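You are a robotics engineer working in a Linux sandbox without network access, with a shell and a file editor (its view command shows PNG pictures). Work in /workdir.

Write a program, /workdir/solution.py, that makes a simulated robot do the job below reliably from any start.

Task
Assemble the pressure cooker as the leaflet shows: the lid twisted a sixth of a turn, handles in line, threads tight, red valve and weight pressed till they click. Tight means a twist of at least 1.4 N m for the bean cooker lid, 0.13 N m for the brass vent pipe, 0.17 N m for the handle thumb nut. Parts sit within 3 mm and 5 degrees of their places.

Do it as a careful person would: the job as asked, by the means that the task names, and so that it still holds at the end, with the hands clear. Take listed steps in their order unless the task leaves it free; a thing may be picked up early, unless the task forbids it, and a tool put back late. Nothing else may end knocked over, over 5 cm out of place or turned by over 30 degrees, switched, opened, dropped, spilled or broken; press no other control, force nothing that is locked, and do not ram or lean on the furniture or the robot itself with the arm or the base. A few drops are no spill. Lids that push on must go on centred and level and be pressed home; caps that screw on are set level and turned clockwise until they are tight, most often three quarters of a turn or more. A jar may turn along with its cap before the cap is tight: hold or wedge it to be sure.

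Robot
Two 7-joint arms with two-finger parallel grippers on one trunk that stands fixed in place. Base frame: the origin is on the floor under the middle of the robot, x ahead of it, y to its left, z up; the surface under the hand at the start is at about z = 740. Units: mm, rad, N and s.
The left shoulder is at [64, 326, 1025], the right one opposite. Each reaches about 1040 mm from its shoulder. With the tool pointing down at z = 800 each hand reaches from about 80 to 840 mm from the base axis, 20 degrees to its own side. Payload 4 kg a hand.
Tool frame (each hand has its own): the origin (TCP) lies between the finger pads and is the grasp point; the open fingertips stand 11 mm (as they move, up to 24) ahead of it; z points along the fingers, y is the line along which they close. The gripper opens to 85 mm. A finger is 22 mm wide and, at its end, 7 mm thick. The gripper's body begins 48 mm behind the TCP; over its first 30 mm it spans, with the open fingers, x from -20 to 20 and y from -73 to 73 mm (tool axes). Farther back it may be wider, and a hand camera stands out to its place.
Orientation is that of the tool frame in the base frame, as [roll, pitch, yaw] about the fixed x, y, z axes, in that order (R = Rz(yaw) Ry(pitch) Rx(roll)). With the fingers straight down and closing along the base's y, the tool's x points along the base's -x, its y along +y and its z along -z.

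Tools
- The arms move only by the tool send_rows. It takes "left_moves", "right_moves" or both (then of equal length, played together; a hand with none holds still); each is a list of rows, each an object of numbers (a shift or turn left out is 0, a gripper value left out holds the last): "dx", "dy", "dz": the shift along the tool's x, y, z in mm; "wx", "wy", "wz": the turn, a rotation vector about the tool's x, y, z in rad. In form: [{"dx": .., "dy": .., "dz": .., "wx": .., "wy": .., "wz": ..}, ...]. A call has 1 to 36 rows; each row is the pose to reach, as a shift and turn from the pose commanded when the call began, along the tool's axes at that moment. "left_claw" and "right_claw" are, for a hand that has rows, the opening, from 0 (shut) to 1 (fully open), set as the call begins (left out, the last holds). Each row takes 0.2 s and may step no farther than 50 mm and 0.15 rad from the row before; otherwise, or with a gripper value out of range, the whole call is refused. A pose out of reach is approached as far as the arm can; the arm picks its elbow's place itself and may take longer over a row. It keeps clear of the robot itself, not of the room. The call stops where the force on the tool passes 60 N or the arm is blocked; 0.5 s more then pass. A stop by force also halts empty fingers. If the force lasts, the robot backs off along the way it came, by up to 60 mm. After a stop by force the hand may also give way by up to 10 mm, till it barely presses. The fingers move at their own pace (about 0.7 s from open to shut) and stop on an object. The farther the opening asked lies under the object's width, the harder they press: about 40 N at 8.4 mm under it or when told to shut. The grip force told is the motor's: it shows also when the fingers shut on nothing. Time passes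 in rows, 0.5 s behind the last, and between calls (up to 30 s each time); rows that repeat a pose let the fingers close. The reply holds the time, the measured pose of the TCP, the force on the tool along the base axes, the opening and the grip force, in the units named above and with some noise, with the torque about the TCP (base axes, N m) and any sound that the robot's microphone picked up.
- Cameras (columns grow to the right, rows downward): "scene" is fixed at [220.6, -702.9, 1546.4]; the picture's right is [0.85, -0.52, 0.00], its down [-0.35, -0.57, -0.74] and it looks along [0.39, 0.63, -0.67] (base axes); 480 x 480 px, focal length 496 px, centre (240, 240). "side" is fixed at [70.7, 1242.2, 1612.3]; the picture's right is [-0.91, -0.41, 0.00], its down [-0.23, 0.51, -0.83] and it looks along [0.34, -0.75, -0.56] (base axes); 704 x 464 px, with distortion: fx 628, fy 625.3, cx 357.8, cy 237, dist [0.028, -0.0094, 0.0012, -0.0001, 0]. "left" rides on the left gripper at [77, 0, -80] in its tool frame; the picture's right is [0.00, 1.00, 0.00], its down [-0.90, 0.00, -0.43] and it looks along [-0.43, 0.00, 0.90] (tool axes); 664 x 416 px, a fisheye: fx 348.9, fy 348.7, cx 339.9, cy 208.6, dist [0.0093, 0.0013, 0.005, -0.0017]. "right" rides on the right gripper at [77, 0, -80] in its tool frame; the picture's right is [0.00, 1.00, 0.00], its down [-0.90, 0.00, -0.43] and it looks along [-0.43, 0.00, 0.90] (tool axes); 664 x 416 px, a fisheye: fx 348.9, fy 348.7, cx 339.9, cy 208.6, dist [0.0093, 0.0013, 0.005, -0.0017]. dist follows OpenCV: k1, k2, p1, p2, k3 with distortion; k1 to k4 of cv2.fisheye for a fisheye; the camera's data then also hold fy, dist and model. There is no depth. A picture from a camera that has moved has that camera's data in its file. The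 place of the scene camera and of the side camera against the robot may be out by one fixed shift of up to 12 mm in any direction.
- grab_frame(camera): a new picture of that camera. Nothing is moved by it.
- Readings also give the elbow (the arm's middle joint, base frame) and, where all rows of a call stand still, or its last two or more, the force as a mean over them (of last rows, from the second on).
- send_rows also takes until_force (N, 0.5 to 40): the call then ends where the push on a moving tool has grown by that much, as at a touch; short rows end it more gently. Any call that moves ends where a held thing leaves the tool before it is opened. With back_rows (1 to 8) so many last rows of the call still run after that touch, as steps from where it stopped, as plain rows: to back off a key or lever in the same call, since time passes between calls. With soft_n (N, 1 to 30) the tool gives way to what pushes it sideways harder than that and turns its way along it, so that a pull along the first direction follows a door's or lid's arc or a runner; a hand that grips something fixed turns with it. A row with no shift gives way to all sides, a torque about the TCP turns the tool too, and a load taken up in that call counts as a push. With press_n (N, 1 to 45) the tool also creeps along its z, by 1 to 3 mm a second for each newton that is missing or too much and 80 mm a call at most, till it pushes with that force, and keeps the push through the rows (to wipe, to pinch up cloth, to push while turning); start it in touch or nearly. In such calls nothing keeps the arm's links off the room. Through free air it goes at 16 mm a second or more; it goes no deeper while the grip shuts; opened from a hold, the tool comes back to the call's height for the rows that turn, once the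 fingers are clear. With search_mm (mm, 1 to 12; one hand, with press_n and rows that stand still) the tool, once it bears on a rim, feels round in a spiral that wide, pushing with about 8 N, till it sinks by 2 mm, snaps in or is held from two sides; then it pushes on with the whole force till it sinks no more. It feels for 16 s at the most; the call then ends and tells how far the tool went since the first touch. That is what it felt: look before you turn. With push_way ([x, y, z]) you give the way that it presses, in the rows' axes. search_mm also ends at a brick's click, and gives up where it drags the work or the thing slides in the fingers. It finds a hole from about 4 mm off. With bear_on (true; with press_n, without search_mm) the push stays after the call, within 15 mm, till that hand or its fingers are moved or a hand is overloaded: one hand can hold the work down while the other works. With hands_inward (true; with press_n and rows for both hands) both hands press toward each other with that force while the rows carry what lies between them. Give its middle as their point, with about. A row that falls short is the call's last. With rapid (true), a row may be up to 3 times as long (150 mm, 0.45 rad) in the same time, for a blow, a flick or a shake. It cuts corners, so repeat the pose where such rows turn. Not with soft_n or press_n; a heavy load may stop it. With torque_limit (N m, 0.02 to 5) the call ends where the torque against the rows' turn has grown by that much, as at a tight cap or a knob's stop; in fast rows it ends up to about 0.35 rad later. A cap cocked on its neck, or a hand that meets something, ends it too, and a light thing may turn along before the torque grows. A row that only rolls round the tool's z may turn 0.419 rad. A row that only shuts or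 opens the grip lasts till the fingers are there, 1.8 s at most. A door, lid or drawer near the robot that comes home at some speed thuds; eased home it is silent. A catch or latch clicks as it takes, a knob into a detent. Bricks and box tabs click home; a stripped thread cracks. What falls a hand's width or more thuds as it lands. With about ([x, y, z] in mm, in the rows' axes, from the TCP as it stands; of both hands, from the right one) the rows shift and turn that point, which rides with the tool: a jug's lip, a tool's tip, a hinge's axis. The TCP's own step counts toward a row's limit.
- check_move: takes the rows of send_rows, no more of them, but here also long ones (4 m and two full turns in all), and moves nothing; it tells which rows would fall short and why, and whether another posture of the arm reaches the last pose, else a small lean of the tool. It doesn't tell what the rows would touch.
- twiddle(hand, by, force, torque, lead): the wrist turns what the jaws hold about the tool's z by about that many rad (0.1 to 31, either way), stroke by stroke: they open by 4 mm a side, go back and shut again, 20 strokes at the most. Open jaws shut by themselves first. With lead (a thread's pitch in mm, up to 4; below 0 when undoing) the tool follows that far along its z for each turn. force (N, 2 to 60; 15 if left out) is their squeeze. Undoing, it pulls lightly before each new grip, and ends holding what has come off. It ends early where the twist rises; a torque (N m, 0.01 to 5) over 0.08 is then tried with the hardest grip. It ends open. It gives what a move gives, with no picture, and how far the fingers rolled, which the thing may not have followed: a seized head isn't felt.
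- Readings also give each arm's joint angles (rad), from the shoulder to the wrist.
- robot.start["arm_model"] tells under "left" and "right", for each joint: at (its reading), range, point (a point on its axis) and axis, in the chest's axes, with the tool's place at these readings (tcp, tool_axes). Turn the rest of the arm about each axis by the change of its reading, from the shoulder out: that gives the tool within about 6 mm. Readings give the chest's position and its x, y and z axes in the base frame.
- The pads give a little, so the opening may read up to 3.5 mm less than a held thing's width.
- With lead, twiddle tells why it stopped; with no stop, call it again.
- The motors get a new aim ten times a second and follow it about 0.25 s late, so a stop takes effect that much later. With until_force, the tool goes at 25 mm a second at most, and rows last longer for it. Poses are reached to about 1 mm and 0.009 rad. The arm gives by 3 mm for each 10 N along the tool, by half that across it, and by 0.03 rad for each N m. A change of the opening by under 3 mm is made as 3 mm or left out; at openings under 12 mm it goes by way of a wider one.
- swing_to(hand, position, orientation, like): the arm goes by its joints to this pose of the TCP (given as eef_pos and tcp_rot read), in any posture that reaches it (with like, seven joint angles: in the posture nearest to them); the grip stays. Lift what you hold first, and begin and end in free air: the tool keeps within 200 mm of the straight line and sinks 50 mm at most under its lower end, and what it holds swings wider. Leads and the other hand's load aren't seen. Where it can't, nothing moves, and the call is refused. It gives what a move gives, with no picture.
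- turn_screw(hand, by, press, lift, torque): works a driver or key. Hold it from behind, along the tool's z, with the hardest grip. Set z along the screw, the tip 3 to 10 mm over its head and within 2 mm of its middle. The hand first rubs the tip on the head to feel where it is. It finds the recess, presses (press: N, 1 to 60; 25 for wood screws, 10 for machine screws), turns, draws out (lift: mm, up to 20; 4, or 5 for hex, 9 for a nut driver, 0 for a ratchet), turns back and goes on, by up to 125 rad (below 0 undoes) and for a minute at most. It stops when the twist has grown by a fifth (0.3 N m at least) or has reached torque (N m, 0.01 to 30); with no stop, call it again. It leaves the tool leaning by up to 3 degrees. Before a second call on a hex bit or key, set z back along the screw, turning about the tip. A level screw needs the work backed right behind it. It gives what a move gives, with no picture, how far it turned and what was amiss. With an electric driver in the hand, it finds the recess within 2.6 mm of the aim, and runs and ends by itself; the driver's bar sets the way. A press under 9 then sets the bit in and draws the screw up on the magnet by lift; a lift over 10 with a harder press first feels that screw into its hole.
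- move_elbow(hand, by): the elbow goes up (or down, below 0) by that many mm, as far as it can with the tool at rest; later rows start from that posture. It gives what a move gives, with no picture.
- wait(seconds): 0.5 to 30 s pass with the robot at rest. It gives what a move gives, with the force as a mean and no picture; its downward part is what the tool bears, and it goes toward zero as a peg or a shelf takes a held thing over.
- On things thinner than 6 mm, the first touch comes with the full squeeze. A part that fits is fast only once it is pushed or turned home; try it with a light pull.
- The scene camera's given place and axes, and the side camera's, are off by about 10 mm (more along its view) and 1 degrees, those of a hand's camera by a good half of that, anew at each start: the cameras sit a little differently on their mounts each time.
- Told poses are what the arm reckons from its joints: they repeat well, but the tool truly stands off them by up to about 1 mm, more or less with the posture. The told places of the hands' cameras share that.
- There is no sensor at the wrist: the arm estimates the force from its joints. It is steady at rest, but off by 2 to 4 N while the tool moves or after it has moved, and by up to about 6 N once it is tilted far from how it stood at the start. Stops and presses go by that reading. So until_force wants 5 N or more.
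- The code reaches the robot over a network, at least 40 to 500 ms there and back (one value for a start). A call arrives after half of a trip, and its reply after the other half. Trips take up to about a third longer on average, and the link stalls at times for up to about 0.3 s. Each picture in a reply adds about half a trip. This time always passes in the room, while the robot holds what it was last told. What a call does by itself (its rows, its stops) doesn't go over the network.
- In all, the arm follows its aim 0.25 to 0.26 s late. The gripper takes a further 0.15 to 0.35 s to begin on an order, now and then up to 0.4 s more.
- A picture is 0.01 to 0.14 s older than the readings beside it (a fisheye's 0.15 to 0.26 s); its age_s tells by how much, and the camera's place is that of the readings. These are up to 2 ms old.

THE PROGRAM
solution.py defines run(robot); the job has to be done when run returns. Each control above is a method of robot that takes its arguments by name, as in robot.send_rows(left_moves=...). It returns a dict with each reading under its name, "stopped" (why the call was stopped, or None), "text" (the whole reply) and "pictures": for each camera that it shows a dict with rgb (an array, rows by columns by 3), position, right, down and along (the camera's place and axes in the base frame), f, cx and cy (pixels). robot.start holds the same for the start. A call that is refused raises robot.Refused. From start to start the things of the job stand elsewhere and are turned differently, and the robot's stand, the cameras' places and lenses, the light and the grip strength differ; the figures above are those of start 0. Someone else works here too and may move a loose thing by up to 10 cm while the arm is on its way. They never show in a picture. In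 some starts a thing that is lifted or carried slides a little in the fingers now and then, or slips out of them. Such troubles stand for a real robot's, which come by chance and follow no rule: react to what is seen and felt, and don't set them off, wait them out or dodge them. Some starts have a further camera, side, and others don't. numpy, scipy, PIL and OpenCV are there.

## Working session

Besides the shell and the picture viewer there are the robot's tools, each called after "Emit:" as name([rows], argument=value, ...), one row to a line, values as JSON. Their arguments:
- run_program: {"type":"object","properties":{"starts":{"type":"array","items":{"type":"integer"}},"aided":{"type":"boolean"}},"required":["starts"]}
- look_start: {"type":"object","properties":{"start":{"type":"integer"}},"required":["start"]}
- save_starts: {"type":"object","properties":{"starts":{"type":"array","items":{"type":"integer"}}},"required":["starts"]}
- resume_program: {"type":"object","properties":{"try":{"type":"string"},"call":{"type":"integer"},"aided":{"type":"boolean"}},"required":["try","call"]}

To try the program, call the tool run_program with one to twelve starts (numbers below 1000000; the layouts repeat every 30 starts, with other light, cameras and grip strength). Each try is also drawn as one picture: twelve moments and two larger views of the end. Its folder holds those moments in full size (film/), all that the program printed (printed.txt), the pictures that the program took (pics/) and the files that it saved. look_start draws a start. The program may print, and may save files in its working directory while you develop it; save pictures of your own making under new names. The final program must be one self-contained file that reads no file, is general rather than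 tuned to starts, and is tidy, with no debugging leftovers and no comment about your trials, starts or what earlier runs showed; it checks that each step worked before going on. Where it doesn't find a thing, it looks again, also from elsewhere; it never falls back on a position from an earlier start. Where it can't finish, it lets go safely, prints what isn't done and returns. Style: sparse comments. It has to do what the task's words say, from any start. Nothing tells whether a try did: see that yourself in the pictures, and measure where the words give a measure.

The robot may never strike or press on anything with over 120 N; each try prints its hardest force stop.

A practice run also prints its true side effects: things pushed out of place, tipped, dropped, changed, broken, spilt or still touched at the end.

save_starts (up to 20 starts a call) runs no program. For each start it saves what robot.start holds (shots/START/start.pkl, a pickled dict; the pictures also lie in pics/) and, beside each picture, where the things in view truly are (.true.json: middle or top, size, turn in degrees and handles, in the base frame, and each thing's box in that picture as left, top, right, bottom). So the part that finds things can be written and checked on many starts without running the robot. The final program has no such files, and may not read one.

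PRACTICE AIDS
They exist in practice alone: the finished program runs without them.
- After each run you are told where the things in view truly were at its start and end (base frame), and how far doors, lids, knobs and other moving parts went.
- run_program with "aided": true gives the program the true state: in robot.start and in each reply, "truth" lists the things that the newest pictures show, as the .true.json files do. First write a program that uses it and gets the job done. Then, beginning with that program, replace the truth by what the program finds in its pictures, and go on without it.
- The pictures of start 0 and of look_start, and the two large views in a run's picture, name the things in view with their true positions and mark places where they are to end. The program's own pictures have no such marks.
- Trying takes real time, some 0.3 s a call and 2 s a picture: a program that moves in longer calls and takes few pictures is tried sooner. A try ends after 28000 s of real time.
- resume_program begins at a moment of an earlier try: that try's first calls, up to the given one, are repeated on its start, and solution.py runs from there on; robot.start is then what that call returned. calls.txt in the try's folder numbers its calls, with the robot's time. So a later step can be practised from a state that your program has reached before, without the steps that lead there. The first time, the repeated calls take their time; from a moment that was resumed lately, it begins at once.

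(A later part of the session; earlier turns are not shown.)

Emit:
run_program(starts=[62,63,64,65,66,67,68,69,70,71,72,73], aided=true)

```text
start 62: the program ran to its end; ended at 220 s after 96 calls; force stops 0; side effects: none; picture: runs/037_start62/film.png
truly, at the start (base frame, mm): bean cooker pot middle [708.0, -99.0, 801.0], turned -99.0 degrees; cooker sealing ring middle [780.0, -418.0, 745.0], turned -9.0 degrees; cooker lid handle middle [483.0, 74.0, 749.0], turned -79.0 degrees; valve washer middle [515.0, -245.0, 759.0], turned -90.0 degrees; bean cooker lid middle [691.0, 319.0, 773.0], turned -116.0 degrees; handle thumb nut middle [472.0, -417.0, 752.0], turned -22.0 degrees; red safety valve middle [448.0, -221.0, 750.0], turned -9.0 degrees; brass vent pipe middle [857.0, -436.0, 750.0], turned 179.0 degrees; valve weight middle [472.0, -138.0, 756.0], turned -40.0 degrees; valve board middle [515.0, -300.0, 753.0], turned -90.0 degrees
truly, at the end (base frame, mm): bean cooker pot middle [708.0, -99.0, 801.0], turned -99.0 degrees; cooker sealing ring middle [780.0, -418.0, 745.0], turned -9.0 degrees; cooker lid handle middle [483.0, 74.0, 749.0], turned -79.0 degrees; valve washer middle [515.0, -245.0, 759.0], turned -90.0 degrees; bean cooker lid middle [691.0, 319.0, 773.0], turned -116.0 degrees; handle thumb nut middle [472.0, -417.0, 752.0], turned -22.0 degrees; red safety valve middle [448.0, -221.0, 750.0], turned -9.0 degrees; brass vent pipe middle [857.0, -436.0, 750.0], turned 179.0 degrees; valve weight middle [472.0, -138.0, 756.0], turned -40.0 degrees; valve board middle [515.0, -300.0, 753.0], turned -90.0 degrees

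start 63: the program ran to its end; ended at 209 s after 95 calls; force stops 0; side effects: none; picture: runs/037_start63/film.png
truly, at the start (base frame, mm): bean cooker pot middle [745.0, -20.0, 801.0], turned -104.0 degrees; cooker sealing ring middle [733.0, -373.0, 745.0], turned -75.0 degrees; cooker lid handle middle [542.0, 103.0, 749.0], turned -76.0 degrees; valve washer middle [545.0, -117.0, 759.0], turned -88.0 degrees; bean cooker lid middle [738.0, 416.0, 773.0], turned 121.0 degrees; handle thumb nut middle [658.0, -408.0, 753.0], turned 12.0 degrees; red safety valve middle [740.0, -357.0, 750.0], turned 92.0 degrees; brass vent pipe middle [694.0, -305.0, 750.0], turned -44.0 degrees; valve weight middle [573.0, -445.0, 756.0], turned 112.0 degrees; valve board middle [547.0, -172.0, 753.0], turned -88.0 degrees
truly, at the end (base frame, mm): bean cooker pot middle [745.0, -20.0, 801.0], turned -104.0 degrees; cooker sealing ring middle [733.0, -373.0, 745.0], turned -75.0 degrees; cooker lid handle middle [542.0, 103.0, 749.0], turned -76.0 degrees; valve washer middle [545.0, -117.0, 759.0], turned -88.0 degrees; bean cooker lid middle [738.0, 416.0, 773.0], turned 121.0 degrees; handle thumb nut middle [658.0, -408.0, 753.0], turned 12.0 degrees; red safety valve middle [740.0, -357.0, 750.0], turned 92.0 degrees; brass vent pipe middle [694.0, -305.0, 750.0], turned -44.0 degrees; valve weight middle [573.0, -445.0, 756.0], turned 112.0 degrees

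start 64: the program ran to its end; ended at 207 s after 96 calls; force stops 0; side effects: none; picture: runs/037_start64/film.png
truly, at the start (base frame, mm): bean cooker pot middle [600.0, -32.0, 801.0], turned -90.0 degrees; cooker sealing ring middle [707.0, -404.0, 745.0], turned -65.0 degrees; cooker lid handle middle [424.0, 100.0, 749.0], turned -85.0 degrees; valve washer middle [459.0, -220.0, 759.0], turned -93.0 degrees; bean cooker lid middle [651.0, 401.0, 773.0], turned 27.0 degrees; handle thumb nut middle [411.0, -102.0, 746.0], turned -78.0 degrees; red safety valve middle [736.0, -146.0, 750.0], turned -131.0 degrees; brass vent pipe middle [586.0, -402.0, 749.0], turned 163.0 degrees; valve weight middle [401.0, -39.0, 756.0], turned -8.0 degrees; valve board middle [455.0, -275.0, 753.0], turned -93.0 degrees
truly, at the end (base frame, mm): bean cooker pot middle [600.0, -32.0, 801.0], turned -90.0 degrees; cooker sealing ring middle [707.0, -404.0, 745.0], turned -65.0 degrees; cooker lid handle middle [424.0, 100.0, 749.0], turned -85.0 degrees; valve washer middle [459.0, -220.0, 759.0], turned -93.0 degrees; bean cooker lid middle [651.0, 401.0, 773.0], turned 27.0 degrees; handle thumb nut middle [411.0, -102.0, 746.0], turned -78.0 degrees; red safety valve middle [736.0, -146.0, 750.0], turned -131.0 degrees; brass vent pipe middle [586.0, -402.0, 749.0], turned 163.0 degrees; valve weight middle [455.0, -38.0, 756.0], turned -11.0 degrees; valve board middle [455.0, -275.0, 753.0], turned -93.0 degrees

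start 65: the program ran to its end; ended at 212 s after 96 calls; force stops 0; side effects: none; picture: runs/037_start65/film.png
truly, at the start (base frame, mm): bean cooker pot middle [651.0, -19.0, 801.0], turned -96.0 degrees; cooker sealing ring middle [826.0, -386.0, 745.0], turned -123.0 degrees; cooker lid handle middle [432.0, 84.0, 749.0], turned -99.0 degrees; valve washer middle [451.0, -184.0, 759.0], turned -82.0 degrees; bean cooker lid middle [671.0, 408.0, 773.0], turned 115.0 degrees; handle thumb nut middle [602.0, -382.0, 746.0], turned 97.0 degrees; red safety valve middle [494.0, -446.0, 750.0], turned 27.0 degrees; brass vent pipe middle [440.0, -269.0, 759.0], turned 93.0 degrees; valve weight middle [863.0, -230.0, 759.0], turned 12.0 degrees; valve board middle [459.0, -239.0, 753.0], turned -82.0 degrees
truly, at the end (base frame, mm): bean cooker pot middle [651.0, -19.0, 801.0], turned -96.0 degrees; cooker sealing ring middle [826.0, -386.0, 745.0], turned -123.0 degrees; cooker lid handle middle [432.0, 84.0, 749.0], turned -99.0 degrees; valve washer middle [451.0, -184.0, 759.0], turned -82.0 degrees; bean cooker lid middle [671.0, 408.0, 773.0], turned 115.0 degrees; handle thumb nut middle [602.0, -382.0, 746.0], turned 97.0 degrees; red safety valve middle [494.0, -446.0, 750.0], turned 27.0 degrees; brass vent pipe middle [440.0, -269.0, 759.0], turned 93.0 degrees; valve weight middle [863.0, -230.0, 759.0], turned 12.0 degrees; valve board middle [459.0, -239.0, 753.0], turned -82.0 degrees

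start 66: the program ran to its end; ended at 189 s after 95 calls; force stops 0; side effects: none; picture: runs/037_start66/film.png
truly, at the start (base frame, mm): bean cooker pot middle [650.0, -82.0, 801.0], turned -90.0 degrees; cooker sealing ring middle [696.0, -433.0, 745.0], turned -77.0 degrees; cooker lid handle middle [481.0, 98.0, 749.0], turned -82.0 degrees; valve washer middle [499.0, -249.0, 759.0], turned -91.0 degrees; bean cooker lid middle [693.0, 297.0, 773.0], turned 156.0 degrees; handle thumb nut middle [593.0, -453.0, 752.0], turned 134.0 degrees; red safety valve middle [794.0, -151.0, 750.0], turned 52.0 degrees; brass vent pipe middle [716.0, -321.0, 749.0], turned 1.0 degrees; valve weight middle [591.0, -317.0, 756.0], turned -136.0 degrees; valve board middle [498.0, -304.0, 753.0], turned -91.0 degrees
truly, at the end (base frame, mm): bean cooker pot middle [650.0, -82.0, 801.0], turned -90.0 degrees; cooker sealing ring middle [696.0, -433.0, 745.0], turned -77.0 degrees; cooker lid handle middle [481.0, 98.0, 749.0], turned -82.0 degrees; valve washer middle [499.0, -249.0, 759.0], turned -91.0 degrees; bean cooker lid middle [693.0, 297.0, 773.0], turned 156.0 degrees; handle thumb nut middle [593.0, -453.0, 752.0], turned 134.0 degrees; red safety valve middle [794.0, -151.0, 750.0], turned 52.0 degrees; brass vent pipe middle [716.0, -321.0, 749.0], turned 1.0 degrees; valve weight middle [591.0, -317.0, 756.0], turned -136.0 degrees; valve board middle [498.0, -304.0, 753.0], turned -91.0 degrees

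start 67: the program ran to its end; ended at 191 s after 95 calls; force stops 0; side effects: none; picture: runs/037_start67/film.png
truly, at the start (base frame, mm): bean cooker pot middle [621.0, 5.0, 801.0], turned -93.0 degrees; cooker sealing ring middle [642.0, -308.0, 745.0], turned -88.0 degrees; cooker lid handle middle [426.0, 226.0, 749.0], turned -87.0 degrees; valve washer middle [465.0, -145.0, 759.0], turned -90.0 degrees; bean cooker lid middle [615.0, 388.0, 773.0], turned 165.0 degrees; handle thumb nut middle [418.0, -344.0, 751.0], turned 5.0 degrees; red safety valve middle [464.0, -25.0, 750.0], turned 119.0 degrees; brass vent pipe middle [540.0, -347.0, 748.0], turned 128.0 degrees; valve weight middle [696.0, -383.0, 766.0], turned -62.0 degrees; valve board middle [465.0, -200.0, 753.0], turned -90.0 degrees
truly, at the end (base frame, mm): bean cooker pot middle [621.0, 5.0, 801.0], turned -93.0 degrees; cooker sealing ring middle [642.0, -308.0, 745.0], turned -88.0 degrees; cooker lid handle middle [426.0, 226.0, 749.0], turned -87.0 degrees; valve washer middle [465.0, -145.0, 759.0], turned -90.0 degrees; bean cooker lid middle [615.0, 388.0, 773.0], turned 165.0 degrees; handle thumb nut middle [418.0, -344.0, 751.0], turned 5.0 degrees; red safety valve middle [464.0, -25.0, 750.0], turned 119.0 degrees; brass vent pipe middle [540.0, -347.0, 748.0], turned 128.0 degrees; valve weight middle [696.0, -383.0, 766.0], turned -62.0 degrees; valve board middle [465.0, -200.0, 753.0], turned -90.0 degrees

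start 68: the program ran to its end; ended at 212 s after 95 calls; force stops 0; side effects: none; picture: runs/037_start68/film.png
truly, at the start (base frame, mm): bean cooker pot middle [738.0, -131.0, 801.0], turned -85.0 degrees; cooker sealing ring middle [744.0, -478.0, 745.0], turned -91.0 degrees; cooker lid handle middle [554.0, 3.0, 749.0], turned -110.0 degrees; valve washer middle [542.0, -323.0, 759.0], turned -88.0 degrees; bean cooker lid middle [727.0, 251.0, 773.0], turned 4.0 degrees; handle thumb nut middle [745.0, -382.0, 756.0], turned -79.0 degrees; red safety valve middle [519.0, -182.0, 750.0], turned 155.0 degrees; brass vent pipe middle [673.0, -491.0, 751.0], turned 43.0 degrees; valve weight middle [536.0, -514.0, 766.0], turned -47.0 degrees; valve board middle [544.0, -378.0, 753.0], turned -88.0 degrees
truly, at the end (base frame, mm): bean cooker pot middle [738.0, -131.0, 801.0], turned -85.0 degrees; cooker sealing ring middle [744.0, -478.0, 745.0], turned -91.0 degrees; cooker lid handle middle [554.0, 3.0, 749.0], turned -110.0 degrees; valve washer middle [542.0, -323.0, 759.0], turned -88.0 degrees; bean cooker lid middle [727.0, 251.0, 773.0], turned 4.0 degrees; handle thumb nut middle [745.0, -382.0, 756.0], turned -79.0 degrees; red safety valve middle [519.0, -182.0, 750.0], turned 155.0 degrees; brass vent pipe middle [673.0, -491.0, 751.0], turned 43.0 degrees; valve weight middle [536.0, -514.0, 766.0], turned -47.0 degrees; valve board middle [544.0, -378.0, 753.0], turned -88.0 degrees

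start 69: the program ran to its end; ended at 193 s after 96 calls; force stops 0; side effects: none; picture: runs/037_start69/film.png
truly, at the start (base frame, mm): bean cooker pot middle [759.0, 65.0, 801.0], turned -83.0 degrees; cooker sealing ring middle [775.0, -251.0, 745.0], turned -84.0 degrees; cooker lid handle middle [587.0, 231.0, 749.0], turned -99.0 degrees; valve washer middle [561.0, -110.0, 759.0], turned -89.0 degrees; bean cooker lid middle [705.0, 511.0, 773.0], turned 79.0 degrees; handle thumb nut middle [782.0, -355.0, 752.0], turned 66.0 degrees; red safety valve middle [693.0, -293.0, 760.0], turned 166.0 degrees; brass vent pipe middle [511.0, 18.0, 749.0], turned -27.0 degrees; valve weight middle [549.0, -268.0, 766.0], turned 23.0 degrees; valve board middle [562.0, -165.0, 753.0], turned -89.0 degrees
truly, at the end (base frame, mm): bean cooker pot middle [759.0, 65.0, 801.0], turned -83.0 degrees; cooker sealing ring middle [775.0, -251.0, 745.0], turned -84.0 degrees; cooker lid handle middle [587.0, 231.0, 749.0], turned -99.0 degrees; valve washer middle [561.0, -110.0, 759.0], turned -89.0 degrees; bean cooker lid middle [705.0, 511.0, 773.0], turned 79.0 degrees; handle thumb nut middle [782.0, -355.0, 752.0], turned 66.0 degrees; red safety valve middle [693.0, -293.0, 760.0], turned 166.0 degrees; brass vent pipe middle [511.0, 18.0, 749.0], turned -27.0 degrees; valve weight middle [549.0, -268.0, 766.0], turned 23.0 degrees

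start 70: the program ran to its end; ended at 194 s after 95 calls; force stops 0; side effects: none; picture: runs/037_start70/film.png
truly, at the start (base frame, mm): bean cooker pot middle [703.0, 113.0, 801.0], turned -100.0 degrees; cooker sealing ring middle [707.0, -344.0, 745.0], turned -146.0 degrees; cooker lid handle middle [520.0, 257.0, 749.0], turned 77.0 degrees; valve washer middle [515.0, -95.0, 759.0], turned -90.0 degrees; bean cooker lid middle [678.0, 560.0, 773.0], turned 14.0 degrees; handle thumb nut middle [464.0, -169.0, 746.0], turned 159.0 degrees; red safety valve middle [463.0, -338.0, 750.0], turned 92.0 degrees; brass vent pipe middle [549.0, -291.0, 759.0], turned -64.0 degrees; valve weight middle [693.0, -364.0, 755.0], turned -161.0 degrees; valve board middle [515.0, -150.0, 753.0], turned -90.0 degrees
truly, at the end (base frame, mm): bean cooker pot middle [703.0, 113.0, 801.0], turned -100.0 degrees; cooker sealing ring middle [707.0, -344.0, 745.0], turned -146.0 degrees; cooker lid handle middle [520.0, 257.0, 749.0], turned 77.0 degrees; valve washer middle [515.0, -95.0, 759.0], turned -90.0 degrees; bean cooker lid middle [678.0, 560.0, 773.0], turned 14.0 degrees; handle thumb nut middle [464.0, -169.0, 746.0], turned 159.0 degrees; red safety valve middle [463.0, -338.0, 750.0], turned 92.0 degrees; brass vent pipe middle [549.0, -291.0, 759.0], turned -64.0 degrees; valve weight middle [693.0, -364.0, 755.0], turned -161.0 degrees

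start 71: the program ran to its end; ended at 189 s after 95 calls; force stops 0; side effects: none; picture: runs/037_start71/film.png
truly, at the start (base frame, mm): bean cooker pot middle [701.0, -138.0, 801.0], turned -85.0 degrees; cooker sealing ring middle [750.0, -581.0, 745.0], turned 79.0 degrees; cooker lid handle middle [513.0, -27.0, 749.0], turned 105.0 degrees; valve washer middle [529.0, -238.0, 759.0], turned -91.0 degrees; bean cooker lid middle [723.0, 208.0, 773.0], turned 87.0 degrees; handle thumb nut middle [547.0, -477.0, 746.0], turned -165.0 degrees; red safety valve middle [741.0, -382.0, 750.0], turned 148.0 degrees; brass vent pipe middle [580.0, -548.0, 749.0], turned -88.0 degrees; valve weight middle [793.0, -377.0, 756.0], turned -48.0 degrees
truly, at the end (base frame, mm): bean cooker pot middle [701.0, -138.0, 801.0], turned -85.0 degrees; cooker sealing ring middle [750.0, -581.0, 745.0], turned 79.0 degrees; cooker lid handle middle [513.0, -27.0, 749.0], turned 105.0 degrees; valve washer middle [529.0, -238.0, 759.0], turned -91.0 degrees; bean cooker lid middle [723.0, 208.0, 773.0], turned 87.0 degrees; handle thumb nut middle [547.0, -477.0, 746.0], turned -165.0 degrees; red safety valve middle [741.0, -382.0, 750.0], turned 148.0 degrees; brass vent pipe middle [580.0, -548.0, 749.0], turned -88.0 degrees; valve weight middle [793.0, -377.0, 756.0], turned -48.0 degrees; valve board middle [529.0, -293.0, 753.0], turned -91.0 degrees

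start 72: the program ran to its end; ended at 214 s after 95 calls; force stops 0; side effects: none; picture: runs/037_start72/film.png
truly, at the start (base frame, mm): bean cooker pot middle [650.0, -132.0, 801.0], turned -90.0 degrees; cooker sealing ring middle [764.0, -524.0, 745.0], turned 0.0 degrees; cooker lid handle middle [500.0, 134.0, 749.0], turned 95.0 degrees; valve washer middle [515.0, -295.0, 759.0], turned -90.0 degrees; bean cooker lid middle [688.0, 234.0, 773.0], turned 109.0 degrees; handle thumb nut middle [625.0, -605.0, 746.0], turned 14.0 degrees; red safety valve middle [451.0, -351.0, 750.0], turned -156.0 degrees; brass vent pipe middle [449.0, -426.0, 749.0], turned -105.0 degrees; valve weight middle [707.0, -358.0, 756.0], turned 151.0 degrees; valve board middle [515.0, -350.0, 753.0], turned -90.0 degrees
truly, at the end (base frame, mm): bean cooker pot middle [650.0, -132.0, 801.0], turned -90.0 degrees; cooker sealing ring middle [764.0, -524.0, 745.0], turned 0.0 degrees; cooker lid handle middle [500.0, 134.0, 749.0], turned 95.0 degrees; valve washer middle [515.0, -295.0, 759.0], turned -90.0 degrees; bean cooker lid middle [688.0, 234.0, 773.0], turned 109.0 degrees; handle thumb nut middle [625.0, -605.0, 746.0], turned 14.0 degrees; red safety valve middle [457.0, -382.0, 749.0], turned -169.0 degrees; brass vent pipe middle [449.0, -426.0, 749.0], turned -105.0 degrees; valve weight middle [707.0, -358.0, 756.0], turned 151.0 degrees; valve board middle [515.0, -350.0, 753.0], turned -90.0 degrees

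start 73: the program ran to its end; ended at 202 s after 95 calls; force stops 0; side effects: none; picture: runs/037_start73/film.png
truly, at the start (base frame, mm): bean cooker pot middle [695.0, -35.0, 801.0], turned -93.0 degrees; cooker sealing ring middle [696.0, -374.0, 745.0], turned -101.0 degrees; cooker lid handle middle [524.0, 179.0, 749.0], turned -104.0 degrees; valve washer middle [524.0, -151.0, 759.0], turned -91.0 degrees; bean cooker lid middle [729.0, 351.0, 773.0], turned 175.0 degrees; handle thumb nut middle [844.0, -392.0, 746.0], turned 26.0 degrees; red safety valve middle [620.0, -244.0, 750.0], turned -140.0 degrees; brass vent pipe middle [454.0, -406.0, 749.0], turned 94.0 degrees; valve weight middle [743.0, -296.0, 766.0], turned -177.0 degrees; valve board middle [523.0, -206.0, 753.0], turned -91.0 degrees
truly, at the end (base frame, mm): bean cooker pot middle [695.0, -35.0, 801.0], turned -93.0 degrees; cooker sealing ring middle [696.0, -374.0, 745.0], turned -101.0 degrees; cooker lid handle middle [524.0, 179.0, 749.0], turned -104.0 degrees; valve washer middle [524.0, -151.0, 759.0], turned -91.0 degrees; bean cooker lid middle [729.0, 351.0, 773.0], turned 175.0 degrees; handle thumb nut middle [844.0, -392.0, 746.0], turned 26.0 degrees; red safety valve middle [620.0, -244.0, 750.0], turned -140.0 degrees; brass vent pipe middle [454.0, -406.0, 749.0], turned 94.0 degrees; valve weight middle [743.0, -296.0, 766.0], turned -177.0 degrees; valve board middle [523.0, -206.0, 753.0], turned -91.0 degrees
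```

Emit:
run_program(starts=[74,75,76,77,78,79,80,81,82], aided=true)

```text
start 74: the program ran to its end; ended at 213 s after 97 calls; force stops 0; side effects: none; picture: runs/038_start74/film.png
truly, at the start (base frame, mm): bean cooker pot middle [721.0, 109.0, 801.0], turned -83.0 degrees; cooker sealing ring middle [812.0, -334.0, 745.0], turned -70.0 degrees; cooker lid handle middle [534.0, 220.0, 749.0], turned -99.0 degrees; valve washer middle [550.0, -84.0, 759.0], turned -90.0 degrees; bean cooker lid middle [758.0, 507.0, 773.0], turned -178.0 degrees; handle thumb nut middle [516.0, -20.0, 756.0], turned -65.0 degrees; red safety valve middle [634.0, -149.0, 750.0], turned -122.0 degrees; brass vent pipe middle [511.0, 59.0, 749.0], turned -10.0 degrees; valve weight middle [567.0, -248.0, 766.0], turned -59.0 degrees; valve board middle [550.0, -139.0, 753.0], turned -90.0 degrees
truly, at the end (base frame, mm): bean cooker pot middle [721.0, 109.0, 801.0], turned -83.0 degrees; cooker sealing ring middle [812.0, -334.0, 745.0], turned -70.0 degrees; cooker lid handle middle [534.0, 220.0, 749.0], turned -99.0 degrees; valve washer middle [550.0, -84.0, 759.0], turned -90.0 degrees; bean cooker lid middle [758.0, 507.0, 773.0], turned -178.0 degrees; handle thumb nut middle [516.0, -20.0, 756.0], turned -65.0 degrees; red safety valve middle [634.0, -149.0, 750.0], turned -122.0 degrees; brass vent pipe middle [511.0, 59.0, 749.0], turned -10.0 degrees; valve weight middle [567.0, -248.0, 766.0], turned -59.0 degrees

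start 75: the program ran to its end; ended at 238 s after 96 calls; force stops 0; side effects: none; picture: runs/038_start75/film.png
truly, at the start (base frame, mm): bean cooker pot middle [626.0, 10.0, 801.0], turned -93.0 degrees; cooker sealing ring middle [678.0, -291.0, 745.0], turned -88.0 degrees; cooker lid handle middle [441.0, 236.0, 749.0], turned -95.0 degrees; valve washer middle [465.0, -145.0, 759.0], turned -90.0 degrees; bean cooker lid middle [635.0, 409.0, 773.0], turned 114.0 degrees; handle thumb nut middle [545.0, -277.0, 746.0], turned 148.0 degrees; red safety valve middle [402.0, -333.0, 750.0], turned 75.0 degrees; brass vent pipe middle [409.0, -9.0, 749.0], turned 41.0 degrees; valve weight middle [522.0, -389.0, 755.0], turned -30.0 degrees; valve board middle [465.0, -200.0, 753.0], turned -90.0 degrees
truly, at the end (base frame, mm): bean cooker pot middle [626.0, 10.0, 801.0], turned -93.0 degrees; cooker sealing ring middle [678.0, -291.0, 745.0], turned -88.0 degrees; cooker lid handle middle [441.0, 236.0, 749.0], turned -95.0 degrees; valve washer middle [465.0, -145.0, 759.0], turned -90.0 degrees; bean cooker lid middle [635.0, 409.0, 773.0], turned 114.0 degrees; handle thumb nut middle [545.0, -277.0, 746.0], turned 148.0 degrees; red safety valve middle [402.0, -333.0, 750.0], turned 75.0 degrees; brass vent pipe middle [409.0, -9.0, 749.0], turned 41.0 degrees; valve weight middle [522.0, -389.0, 755.0], turned -30.0 degrees; valve board middle [465.0, -200.0, 753.0], turned -90.0 degrees

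start 76: the program ran to its end; ended at 193 s after 95 calls; force stops 0; side effects: none; picture: runs/038_start76/film.png
truly, at the start (base frame, mm): bean cooker pot middle [650.0, -32.0, 801.0], turned -90.0 degrees; cooker sealing ring middle [775.0, -358.0, 745.0], turned 168.0 degrees; cooker lid handle middle [540.0, 302.0, 749.0], turned 130.0 degrees; valve washer middle [509.0, -211.0, 759.0], turned -88.0 degrees; bean cooker lid middle [789.0, 418.0, 773.0], turned 12.0 degrees; handle thumb nut middle [723.0, -267.0, 752.0], turned -113.0 degrees; red safety valve middle [603.0, 182.0, 750.0], turned 132.0 degrees; brass vent pipe middle [717.0, -363.0, 749.0], turned 108.0 degrees; valve weight middle [602.0, -240.0, 756.0], turned -74.0 degrees; valve board middle [511.0, -266.0, 753.0], turned -88.0 degrees
truly, at the end (base frame, mm): bean cooker pot middle [650.0, -32.0, 801.0], turned -90.0 degrees; cooker sealing ring middle [775.0, -358.0, 745.0], turned 168.0 degrees; cooker lid handle middle [540.0, 302.0, 749.0], turned 130.0 degrees; valve washer middle [509.0, -211.0, 759.0], turned -88.0 degrees; bean cooker lid middle [789.0, 418.0, 773.0], turned 12.0 degrees; handle thumb nut middle [723.0, -267.0, 752.0], turned -113.0 degrees; red safety valve middle [603.0, 182.0, 750.0], turned 132.0 degrees; brass vent pipe middle [717.0, -363.0, 749.0], turned 108.0 degrees; valve weight middle [602.0, -240.0, 756.0], turned -74.0 degrees; valve board middle [511.0, -266.0, 753.0], turned -88.0 degrees

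start 77: the program ran to its end; ended at 229 s after 96 calls; force stops 0; side effects: none; picture: runs/038_start77/film.png
truly, at the start (base frame, mm): bean cooker pot middle [652.0, 58.0, 801.0], turned -87.0 degrees; cooker sealing ring middle [821.0, -324.0, 745.0], turned 71.0 degrees; cooker lid handle middle [484.0, 283.0, 749.0], turned 177.0 degrees; valve washer middle [441.0, -105.0, 759.0], turned -87.0 degrees; bean cooker lid middle [665.0, 472.0, 773.0], turned 20.0 degrees; handle thumb nut middle [505.0, 104.0, 746.0], turned -111.0 degrees; red safety valve middle [431.0, 137.0, 750.0], turned 49.0 degrees; brass vent pipe middle [434.0, -256.0, 759.0], turned 179.0 degrees; valve weight middle [532.0, -223.0, 756.0], turned -25.0 degrees; valve board middle [444.0, -160.0, 753.0], turned -87.0 degrees
truly, at the end (base frame, mm): bean cooker pot middle [652.0, 58.0, 801.0], turned -87.0 degrees; cooker sealing ring middle [821.0, -324.0, 745.0], turned 71.0 degrees; cooker lid handle middle [484.0, 283.0, 749.0], turned 177.0 degrees; valve washer middle [441.0, -105.0, 759.0], turned -87.0 degrees; bean cooker lid middle [665.0, 472.0, 773.0], turned 20.0 degrees; handle thumb nut middle [505.0, 104.0, 746.0], turned -111.0 degrees; red safety valve middle [431.0, 137.0, 750.0], turned 49.0 degrees; brass vent pipe middle [434.0, -256.0, 759.0], turned 179.0 degrees; valve weight middle [532.0, -223.0, 756.0], turned -25.0 degrees

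start 78: the program ran to its end; ended at 192 s after 95 calls; force stops 0; side effects: none; picture: runs/038_start78/film.png
truly, at the start (base frame, mm): bean cooker pot middle [693.0, -136.0, 801.0], turned -84.0 degrees; cooker sealing ring middle [814.0, -526.0, 745.0], turned 16.0 degrees; cooker lid handle middle [523.0, 132.0, 749.0], turned -103.0 degrees; valve washer middle [495.0, -267.0, 759.0], turned -88.0 degrees; bean cooker lid middle [722.0, 290.0, 773.0], turned 6.0 degrees; handle thumb nut middle [495.0, -57.0, 746.0], turned -32.0 degrees; red safety valve middle [570.0, -380.0, 750.0], turned -22.0 degrees; brass vent pipe middle [452.0, -298.0, 752.0], turned 176.0 degrees; valve weight middle [779.0, -555.0, 756.0], turned 146.0 degrees; valve board middle [497.0, -322.0, 753.0], turned -88.0 degrees
truly, at the end (base frame, mm): bean cooker pot middle [693.0, -136.0, 801.0], turned -84.0 degrees; cooker sealing ring middle [814.0, -526.0, 745.0], turned 16.0 degrees; cooker lid handle middle [523.0, 132.0, 749.0], turned -103.0 degrees; valve washer middle [495.0, -267.0, 759.0], turned -88.0 degrees; bean cooker lid middle [722.0, 290.0, 773.0], turned 6.0 degrees; handle thumb nut middle [495.0, -57.0, 746.0], turned -32.0 degrees; red safety valve middle [570.0, -380.0, 750.0], turned -22.0 degrees; brass vent pipe middle [452.0, -298.0, 752.0], turned 176.0 degrees; valve weight middle [779.0, -555.0, 756.0], turned 146.0 degrees; valve board middle [497.0, -322.0, 753.0], turned -88.0 degrees

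start 79: the program ran to its end; ended at 206 s after 96 calls; force stops 0; side effects: none; picture: runs/038_start79/film.png
truly, at the start (base frame, mm): bean cooker pot middle [707.0, 14.0, 801.0], turned -97.0 degrees; cooker sealing ring middle [719.0, -416.0, 745.0], turned -174.0 degrees; cooker lid handle middle [488.0, 107.0, 749.0], turned -85.0 degrees; valve washer middle [514.0, -121.0, 759.0], turned -92.0 degrees; bean cooker lid middle [692.0, 422.0, 773.0], turned 130.0 degrees; handle thumb nut middle [798.0, -255.0, 746.0], turned -38.0 degrees; red safety valve middle [492.0, -181.0, 760.0], turned -72.0 degrees; brass vent pipe middle [760.0, -301.0, 749.0], turned 69.0 degrees; valve weight middle [459.0, -95.0, 756.0], turned -172.0 degrees; valve board middle [513.0, -176.0, 753.0], turned -92.0 degrees
truly, at the end (base frame, mm): bean cooker pot middle [707.0, 14.0, 801.0], turned -97.0 degrees; cooker sealing ring middle [719.0, -416.0, 745.0], turned -174.0 degrees; cooker lid handle middle [488.0, 107.0, 749.0], turned -85.0 degrees; valve washer middle [514.0, -121.0, 759.0], turned -92.0 degrees; bean cooker lid middle [692.0, 422.0, 773.0], turned 130.0 degrees; handle thumb nut middle [798.0, -255.0, 746.0], turned -38.0 degrees; red safety valve middle [492.0, -181.0, 760.0], turned -72.0 degrees; brass vent pipe middle [760.0, -301.0, 749.0], turned 69.0 degrees; valve weight middle [459.0, -95.0, 756.0], turned -172.0 degrees; valve board middle [513.0, -176.0, 753.0], turned -92.0 degrees

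start 80: the program ran to its end; ended at 228 s after 95 calls; force stops 0; side effects: none; picture: runs/038_start80/film.png
truly, at the start (base frame, mm): bean cooker pot middle [652.0, -18.0, 801.0], turned -89.0 degrees; cooker sealing ring middle [654.0, -430.0, 745.0], turned -95.0 degrees; cooker lid handle middle [472.0, 19.0, 749.0], turned -74.0 degrees; valve washer middle [453.0, -290.0, 759.0], turned -95.0 degrees; bean cooker lid middle [658.0, 378.0, 773.0], turned 58.0 degrees; handle thumb nut middle [712.0, -355.0, 756.0], turned 32.0 degrees; red safety valve middle [444.0, -122.0, 750.0], turned 83.0 degrees; brass vent pipe middle [450.0, -413.0, 759.0], turned -87.0 degrees; valve weight middle [540.0, -372.0, 756.0], turned -82.0 degrees; valve board middle [448.0, -345.0, 753.0], turned -95.0 degrees
truly, at the end (base frame, mm): bean cooker pot middle [675.0, 53.0, 801.0], turned -89.0 degrees; cooker sealing ring middle [654.0, -430.0, 745.0], turned -95.0 degrees; cooker lid handle middle [472.0, 19.0, 749.0], turned -74.0 degrees; valve washer middle [453.0, -290.0, 759.0], turned -95.0 degrees; bean cooker lid middle [658.0, 378.0, 773.0], turned 58.0 degrees; handle thumb nut middle [712.0, -355.0, 756.0], turned 32.0 degrees; red safety valve middle [444.0, -122.0, 750.0], turned 83.0 degrees; brass vent pipe middle [450.0, -413.0, 759.0], turned -87.0 degrees; valve weight middle [540.0, -372.0, 756.0], turned -82.0 degrees; valve board middle [448.0, -345.0, 753.0], turned -95.0 degrees

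start 81: the program ran to its end; ended at 199 s after 96 calls; force stops 0; side effects: none; picture: runs/038_start81/film.png
truly, at the start (base frame, mm): bean cooker pot middle [638.0, -69.0, 801.0], turned -78.0 degrees; cooker sealing ring middle [700.0, -444.0, 745.0], turned 39.0 degrees; cooker lid handle middle [436.0, 142.0, 749.0], turned -88.0 degrees; valve washer middle [445.0, -286.0, 759.0], turned -85.0 degrees; bean cooker lid middle [617.0, 315.0, 773.0], turned 102.0 degrees; handle thumb nut middle [570.0, -342.0, 746.0], turned -37.0 degrees; red safety valve middle [619.0, -306.0, 750.0], turned -86.0 degrees; brass vent pipe middle [473.0, -490.0, 749.0], turned 175.0 degrees; valve weight middle [411.0, -27.0, 756.0], turned -64.0 degrees; valve board middle [450.0, -341.0, 753.0], turned -85.0 degrees
truly, at the end (base frame, mm): bean cooker pot middle [638.0, -69.0, 801.0], turned -78.0 degrees; cooker sealing ring middle [700.0, -444.0, 745.0], turned 39.0 degrees; cooker lid handle middle [436.0, 142.0, 749.0], turned -88.0 degrees; valve washer middle [445.0, -286.0, 759.0], turned -85.0 degrees; bean cooker lid middle [617.0, 315.0, 773.0], turned 102.0 degrees; handle thumb nut middle [570.0, -342.0, 746.0], turned -37.0 degrees; red safety valve middle [619.0, -306.0, 750.0], turned -86.0 degrees; brass vent pipe middle [473.0, -490.0, 749.0], turned 175.0 degrees; valve weight middle [411.0, -27.0, 756.0], turned -64.0 degrees; valve board middle [450.0, -341.0, 753.0], turned -85.0 degrees

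start 82: the program ran to its end; ended at 222 s after 95 calls; force stops 0; side effects: none; picture: runs/038_start82/film.png
truly, at the start (base frame, mm): bean cooker pot middle [650.0, -82.0, 801.0], turned -90.0 degrees; cooker sealing ring middle [755.0, -422.0, 745.0], turned -104.0 degrees; cooker lid handle middle [480.0, 121.0, 749.0], turned -81.0 degrees; valve washer middle [513.0, -209.0, 759.0], turned -90.0 degrees; bean cooker lid middle [714.0, 279.0, 773.0], turned -66.0 degrees; handle thumb nut middle [596.0, -512.0, 746.0], turned 0.0 degrees; red safety valve middle [510.0, -44.0, 750.0], turned -72.0 degrees; brass vent pipe middle [777.0, -186.0, 749.0], turned 5.0 degrees; valve weight middle [745.0, -267.0, 756.0], turned 110.0 degrees
truly, at the end (base frame, mm): bean cooker pot middle [650.0, -82.0, 801.0], turned -90.0 degrees; cooker sealing ring middle [755.0, -422.0, 745.0], turned -104.0 degrees; cooker lid handle middle [480.0, 121.0, 749.0], turned -81.0 degrees; valve washer middle [513.0, -209.0, 759.0], turned -90.0 degrees; bean cooker lid middle [714.0, 279.0, 773.0], turned -66.0 degrees; handle thumb nut middle [596.0, -512.0, 746.0], turned 0.0 degrees; red safety valve middle [510.0, -44.0, 750.0], turned -72.0 degrees; brass vent pipe middle [777.0, -186.0, 749.0], turned 5.0 degrees; valve weight middle [745.0, -267.0, 756.0], turned 110.0 degrees; valve board middle [513.0, -264.0, 753.0], turned -90.0 degrees
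```

Emit:
run_program(starts=[83,84,85,86,87,88,89,90,91], aided=true)

```text
start 83: the program ran to its end; ended at 198 s after 96 calls; force stops 0; side effects: none; picture: runs/039_start83/film.png
truly, at the start (base frame, mm): bean cooker pot middle [696.0, 11.0, 801.0], turned -92.0 degrees; cooker sealing ring middle [673.0, -378.0, 745.0], turned 98.0 degrees; cooker lid handle middle [516.0, 131.0, 749.0], turned -97.0 degrees; valve washer middle [504.0, -92.0, 759.0], turned -91.0 degrees; bean cooker lid middle [711.0, 362.0, 773.0], turned 177.0 degrees; handle thumb nut middle [606.0, -209.0, 746.0], turned 16.0 degrees; red safety valve middle [444.0, 157.0, 750.0], turned -37.0 degrees; brass vent pipe middle [637.0, -391.0, 749.0], turned 49.0 degrees; valve weight middle [483.0, -307.0, 756.0], turned -79.0 degrees; valve board middle [503.0, -147.0, 753.0], turned -91.0 degrees
truly, at the end (base frame, mm): bean cooker pot middle [696.0, 11.0, 801.0], turned -92.0 degrees; cooker sealing ring middle [673.0, -378.0, 745.0], turned 98.0 degrees; cooker lid handle middle [516.0, 131.0, 749.0], turned -97.0 degrees; valve washer middle [504.0, -92.0, 759.0], turned -91.0 degrees; bean cooker lid middle [711.0, 362.0, 773.0], turned 177.0 degrees; handle thumb nut middle [606.0, -209.0, 746.0], turned 16.0 degrees; red safety valve middle [444.0, 157.0, 750.0], turned -37.0 degrees; brass vent pipe middle [637.0, -391.0, 749.0], turned 49.0 degrees; valve weight middle [483.0, -307.0, 756.0], turned -79.0 degrees

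start 84: the program ran to its end; ended at 195 s after 96 calls; force stops 0; side effects: none; picture: runs/039_start84/film.png
truly, at the start (base frame, mm): bean cooker pot middle [650.0, -132.0, 801.0], turned -90.0 degrees; cooker sealing ring middle [702.0, -467.0, 745.0], turned 7.0 degrees; cooker lid handle middle [479.0, 52.0, 749.0], turned -95.0 degrees; valve washer middle [491.0, -281.0, 759.0], turned -88.0 degrees; bean cooker lid middle [667.0, 218.0, 773.0], turned -103.0 degrees; handle thumb nut middle [838.0, -358.0, 746.0], turned 133.0 degrees; red safety valve middle [668.0, -416.0, 750.0], turned 25.0 degrees; brass vent pipe middle [639.0, -512.0, 750.0], turned 43.0 degrees; valve weight middle [628.0, -356.0, 756.0], turned -43.0 degrees; valve board middle [493.0, -336.0, 753.0], turned -88.0 degrees
truly, at the end (base frame, mm): bean cooker pot middle [650.0, -132.0, 801.0], turned -90.0 degrees; cooker sealing ring middle [702.0, -467.0, 745.0], turned 7.0 degrees; cooker lid handle middle [479.0, 52.0, 749.0], turned -95.0 degrees; valve washer middle [491.0, -281.0, 759.0], turned -88.0 degrees; bean cooker lid middle [667.0, 218.0, 773.0], turned -103.0 degrees; handle thumb nut middle [838.0, -358.0, 746.0], turned 133.0 degrees; red safety valve middle [668.0, -416.0, 750.0], turned 25.0 degrees; brass vent pipe middle [639.0, -512.0, 750.0], turned 43.0 degrees; valve weight middle [628.0, -356.0, 756.0], turned -43.0 degrees; valve board middle [493.0, -336.0, 753.0], turned -88.0 degrees

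start 85: the program ran to its end; ended at 199 s after 96 calls; force stops 0; side effects: none; picture: runs/039_start85/film.png
truly, at the start (base frame, mm): bean cooker pot middle [657.0, 59.0, 801.0], turned -108.0 degrees; cooker sealing ring middle [678.0, -289.0, 745.0], turned -79.0 degrees; cooker lid handle middle [427.0, 217.0, 749.0], turned -89.0 degrees; valve washer middle [442.0, -134.0, 759.0], turned -85.0 degrees; bean cooker lid middle [632.0, 469.0, 773.0], turned 116.0 degrees; handle thumb nut middle [535.0, -283.0, 746.0], turned -129.0 degrees; red safety valve middle [735.0, -272.0, 750.0], turned -173.0 degrees; brass vent pipe middle [759.0, -201.0, 749.0], turned 28.0 degrees; valve weight middle [629.0, -312.0, 756.0], turned -76.0 degrees; valve board middle [447.0, -189.0, 753.0], turned -85.0 degrees
truly, at the end (base frame, mm): bean cooker pot middle [657.0, 59.0, 801.0], turned -108.0 degrees; cooker sealing ring middle [678.0, -289.0, 745.0], turned -79.0 degrees; cooker lid handle middle [427.0, 217.0, 749.0], turned -89.0 degrees; valve washer middle [442.0, -134.0, 759.0], turned -85.0 degrees; bean cooker lid middle [632.0, 469.0, 773.0], turned 116.0 degrees; handle thumb nut middle [535.0, -283.0, 746.0], turned -129.0 degrees; red safety valve middle [735.0, -272.0, 750.0], turned -173.0 degrees; brass vent pipe middle [759.0, -201.0, 749.0], turned 28.0 degrees; valve weight middle [629.0, -312.0, 756.0], turned -76.0 degrees; valve board middle [447.0, -189.0, 753.0], turned -85.0 degrees

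start 86: the program ran to its end; ended at 220 s after 95 calls; force stops 0; side effects: none; picture: runs/039_start86/film.png
truly, at the start (base frame, mm): bean cooker pot middle [612.0, -44.0, 801.0], turned -90.0 degrees; cooker sealing ring middle [633.0, -357.0, 745.0], turned -99.0 degrees; cooker lid handle middle [439.0, 172.0, 749.0], turned -102.0 degrees; valve washer middle [449.0, -219.0, 759.0], turned -89.0 degrees; bean cooker lid middle [660.0, 352.0, 773.0], turned 169.0 degrees; handle thumb nut middle [430.0, -33.0, 746.0], turned 156.0 degrees; red safety valve middle [689.0, -357.0, 750.0], turned -153.0 degrees; brass vent pipe middle [612.0, -273.0, 759.0], turned 102.0 degrees; valve weight middle [561.0, -414.0, 766.0], turned -122.0 degrees; valve board middle [450.0, -274.0, 753.0], turned -89.0 degrees
truly, at the end (base frame, mm): bean cooker pot middle [612.0, -44.0, 801.0], turned -90.0 degrees; cooker sealing ring middle [633.0, -357.0, 745.0], turned -99.0 degrees; cooker lid handle middle [439.0, 172.0, 749.0], turned -102.0 degrees; valve washer middle [449.0, -219.0, 759.0], turned -89.0 degrees; bean cooker lid middle [660.0, 352.0, 773.0], turned 169.0 degrees; handle thumb nut middle [430.0, -33.0, 746.0], turned 156.0 degrees; red safety valve middle [689.0, -357.0, 750.0], turned -153.0 degrees; brass vent pipe middle [612.0, -273.0, 759.0], turned 102.0 degrees; valve weight middle [561.0, -414.0, 766.0], turned -122.0 degrees; valve board middle [450.0, -274.0, 753.0], turned -89.0 degrees

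start 87: the program ran to its end; ended at 198 s after 95 calls; force stops 0; side effects: none; picture: runs/039_start87/film.png
truly, at the start (base frame, mm): bean cooker pot middle [672.0, -84.0, 801.0], turned -86.0 degrees; cooker sealing ring middle [720.0, -430.0, 745.0], turned -79.0 degrees; cooker lid handle middle [508.0, 57.0, 749.0], turned -94.0 degrees; valve washer middle [491.0, -230.0, 759.0], turned -89.0 degrees; bean cooker lid middle [662.0, 293.0, 773.0], turned -180.0 degrees; handle thumb nut middle [528.0, -477.0, 746.0], turned -131.0 degrees; red safety valve middle [448.0, -8.0, 750.0], turned 76.0 degrees; brass vent pipe middle [706.0, -410.0, 749.0], turned -25.0 degrees; valve weight middle [766.0, -463.0, 756.0], turned 16.0 degrees; valve board middle [492.0, -285.0, 753.0], turned -89.0 degrees
truly, at the end (base frame, mm): bean cooker pot middle [672.0, -84.0, 801.0], turned -86.0 degrees; cooker sealing ring middle [720.0, -430.0, 745.0], turned -79.0 degrees; cooker lid handle middle [508.0, 57.0, 749.0], turned -94.0 degrees; valve washer middle [491.0, -230.0, 759.0], turned -89.0 degrees; bean cooker lid middle [662.0, 293.0, 773.0], turned -180.0 degrees; handle thumb nut middle [528.0, -477.0, 746.0], turned -131.0 degrees; red safety valve middle [448.0, -8.0, 750.0], turned 76.0 degrees; brass vent pipe middle [690.0, -466.0, 749.0], turned -27.0 degrees; valve weight middle [766.0, -463.0, 756.0], turned 16.0 degrees; valve board middle [492.0, -285.0, 753.0], turned -89.0 degrees

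start 88: the program ran to its end; ended at 194 s after 96 calls; force stops 0; side effects: none; picture: runs/039_start88/film.png
truly, at the start (base frame, mm): bean cooker pot middle [641.0, 3.0, 801.0], turned -89.0 degrees; cooker sealing ring middle [662.0, -308.0, 745.0], turned -89.0 degrees; cooker lid handle middle [443.0, 227.0, 749.0], turned -62.0 degrees; valve washer middle [465.0, -145.0, 759.0], turned -90.0 degrees; bean cooker lid middle [634.0, 402.0, 773.0], turned 96.0 degrees; handle thumb nut middle [553.0, -381.0, 746.0], turned -29.0 degrees; red safety valve middle [410.0, -191.0, 750.0], turned 163.0 degrees; brass vent pipe middle [736.0, -304.0, 749.0], turned -54.0 degrees; valve weight middle [606.0, -263.0, 756.0], turned -5.0 degrees; valve board middle [465.0, -200.0, 753.0], turned -90.0 degrees
truly, at the end (base frame, mm): bean cooker pot middle [641.0, 3.0, 801.0], turned -89.0 degrees; cooker sealing ring middle [662.0, -308.0, 745.0], turned -89.0 degrees; cooker lid handle middle [443.0, 227.0, 749.0], turned -62.0 degrees; valve washer middle [465.0, -145.0, 759.0], turned -90.0 degrees; bean cooker lid middle [634.0, 402.0, 773.0], turned 96.0 degrees; handle thumb nut middle [553.0, -381.0, 746.0], turned -29.0 degrees; red safety valve middle [410.0, -191.0, 750.0], turned 163.0 degrees; brass vent pipe middle [736.0, -304.0, 749.0], turned -54.0 degrees; valve weight middle [606.0, -263.0, 756.0], turned -5.0 degrees; valve board middle [465.0, -200.0, 753.0], turned -90.0 degrees

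start 89: the program ran to its end; ended at 200 s after 95 calls; force stops 0; side effects: none; picture: runs/039_start89/film.png
truly, at the start (base frame, mm): bean cooker pot middle [613.0, -24.0, 801.0], turned -88.0 degrees; cooker sealing ring middle [741.0, -351.0, 745.0], turned -84.0 degrees; cooker lid handle middle [443.0, 142.0, 749.0], turned 93.0 degrees; valve washer middle [465.0, -195.0, 759.0], turned -90.0 degrees; bean cooker lid middle [629.0, 320.0, 773.0], turned 179.0 degrees; handle thumb nut middle [605.0, -303.0, 746.0], turned -86.0 degrees; red safety valve middle [677.0, -470.0, 750.0], turned -135.0 degrees; brass vent pipe middle [400.0, -238.0, 749.0], turned -25.0 degrees; valve weight middle [528.0, -243.0, 756.0], turned -140.0 degrees; valve board middle [465.0, -250.0, 753.0], turned -90.0 degrees
truly, at the end (base frame, mm): bean cooker pot middle [613.0, -24.0, 801.0], turned -88.0 degrees; cooker sealing ring middle [741.0, -351.0, 745.0], turned -84.0 degrees; cooker lid handle middle [443.0, 142.0, 749.0], turned 93.0 degrees; valve washer middle [465.0, -195.0, 759.0], turned -90.0 degrees; bean cooker lid middle [629.0, 320.0, 773.0], turned 179.0 degrees; handle thumb nut middle [605.0, -303.0, 746.0], turned -86.0 degrees; red safety valve middle [677.0, -470.0, 750.0], turned -135.0 degrees; brass vent pipe middle [400.0, -238.0, 749.0], turned -25.0 degrees; valve weight middle [528.0, -243.0, 756.0], turned -140.0 degrees; valve board middle [465.0, -250.0, 753.0], turned -90.0 degrees

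start 90: the program ran to its end; ended at 206 s after 96 calls; force stops 0; side effects: none; picture: runs/039_start90/film.png
truly, at the start (base frame, mm): bean cooker pot middle [642.0, 86.0, 801.0], turned -82.0 degrees; cooker sealing ring middle [673.0, -304.0, 745.0], turned 55.0 degrees; cooker lid handle middle [444.0, 256.0, 749.0], turned 78.0 degrees; valve washer middle [437.0, -97.0, 759.0], turned -87.0 degrees; bean cooker lid middle [648.0, 481.0, 773.0], turned -107.0 degrees; handle thumb nut middle [467.0, -173.0, 756.0], turned -87.0 degrees; red safety valve middle [585.0, -384.0, 750.0], turned 62.0 degrees; brass vent pipe middle [700.0, -346.0, 749.0], turned 47.0 degrees; valve weight middle [642.0, -290.0, 759.0], turned 2.0 degrees; valve board middle [440.0, -152.0, 753.0], turned -87.0 degrees
truly, at the end (base frame, mm): bean cooker pot middle [642.0, 86.0, 801.0], turned -82.0 degrees; cooker sealing ring middle [673.0, -304.0, 745.0], turned 55.0 degrees; cooker lid handle middle [444.0, 256.0, 749.0], turned 78.0 degrees; valve washer middle [437.0, -97.0, 759.0], turned -87.0 degrees; bean cooker lid middle [648.0, 481.0, 773.0], turned -107.0 degrees; handle thumb nut middle [467.0, -173.0, 756.0], turned -87.0 degrees; red safety valve middle [585.0, -384.0, 750.0], turned 62.0 degrees; brass vent pipe middle [700.0, -346.0, 749.0], turned 47.0 degrees; valve weight middle [642.0, -290.0, 759.0], turned 2.0 degrees

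start 91: the program ran to its end; ended at 231 s after 95 calls; force stops 0; side effects: none; picture: runs/039_start91/film.png
truly, at the start (base frame, mm): bean cooker pot middle [689.0, 6.0, 801.0], turned -97.0 degrees; cooker sealing ring middle [686.0, -366.0, 745.0], turned -81.0 degrees; cooker lid handle middle [505.0, 169.0, 749.0], turned 98.0 degrees; valve washer middle [490.0, -134.0, 759.0], turned -87.0 degrees; bean cooker lid middle [777.0, 425.0, 773.0], turned 40.0 degrees; handle thumb nut middle [471.0, -318.0, 756.0], turned 161.0 degrees; red safety valve middle [639.0, -381.0, 750.0], turned -104.0 degrees; brass vent pipe middle [700.0, -401.0, 749.0], turned 3.0 degrees; valve weight middle [627.0, -491.0, 756.0], turned 156.0 degrees; valve board middle [494.0, -189.0, 753.0], turned -87.0 degrees
truly, at the end (base frame, mm): bean cooker pot middle [689.0, 6.0, 801.0], turned -97.0 degrees; cooker sealing ring middle [686.0, -366.0, 745.0], turned -81.0 degrees; cooker lid handle middle [505.0, 169.0, 749.0], turned 98.0 degrees; valve washer middle [490.0, -134.0, 759.0], turned -87.0 degrees; bean cooker lid middle [777.0, 425.0, 773.0], turned 40.0 degrees; handle thumb nut middle [471.0, -318.0, 756.0], turned 161.0 degrees; red safety valve middle [639.0, -381.0, 750.0], turned -104.0 degrees; brass vent pipe middle [700.0, -401.0, 749.0], turned 3.0 degrees; valve weight middle [627.0, -491.0, 756.0], turned 156.0 degrees; valve board middle [494.0, -189.0, 753.0], turned -87.0 degrees
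```

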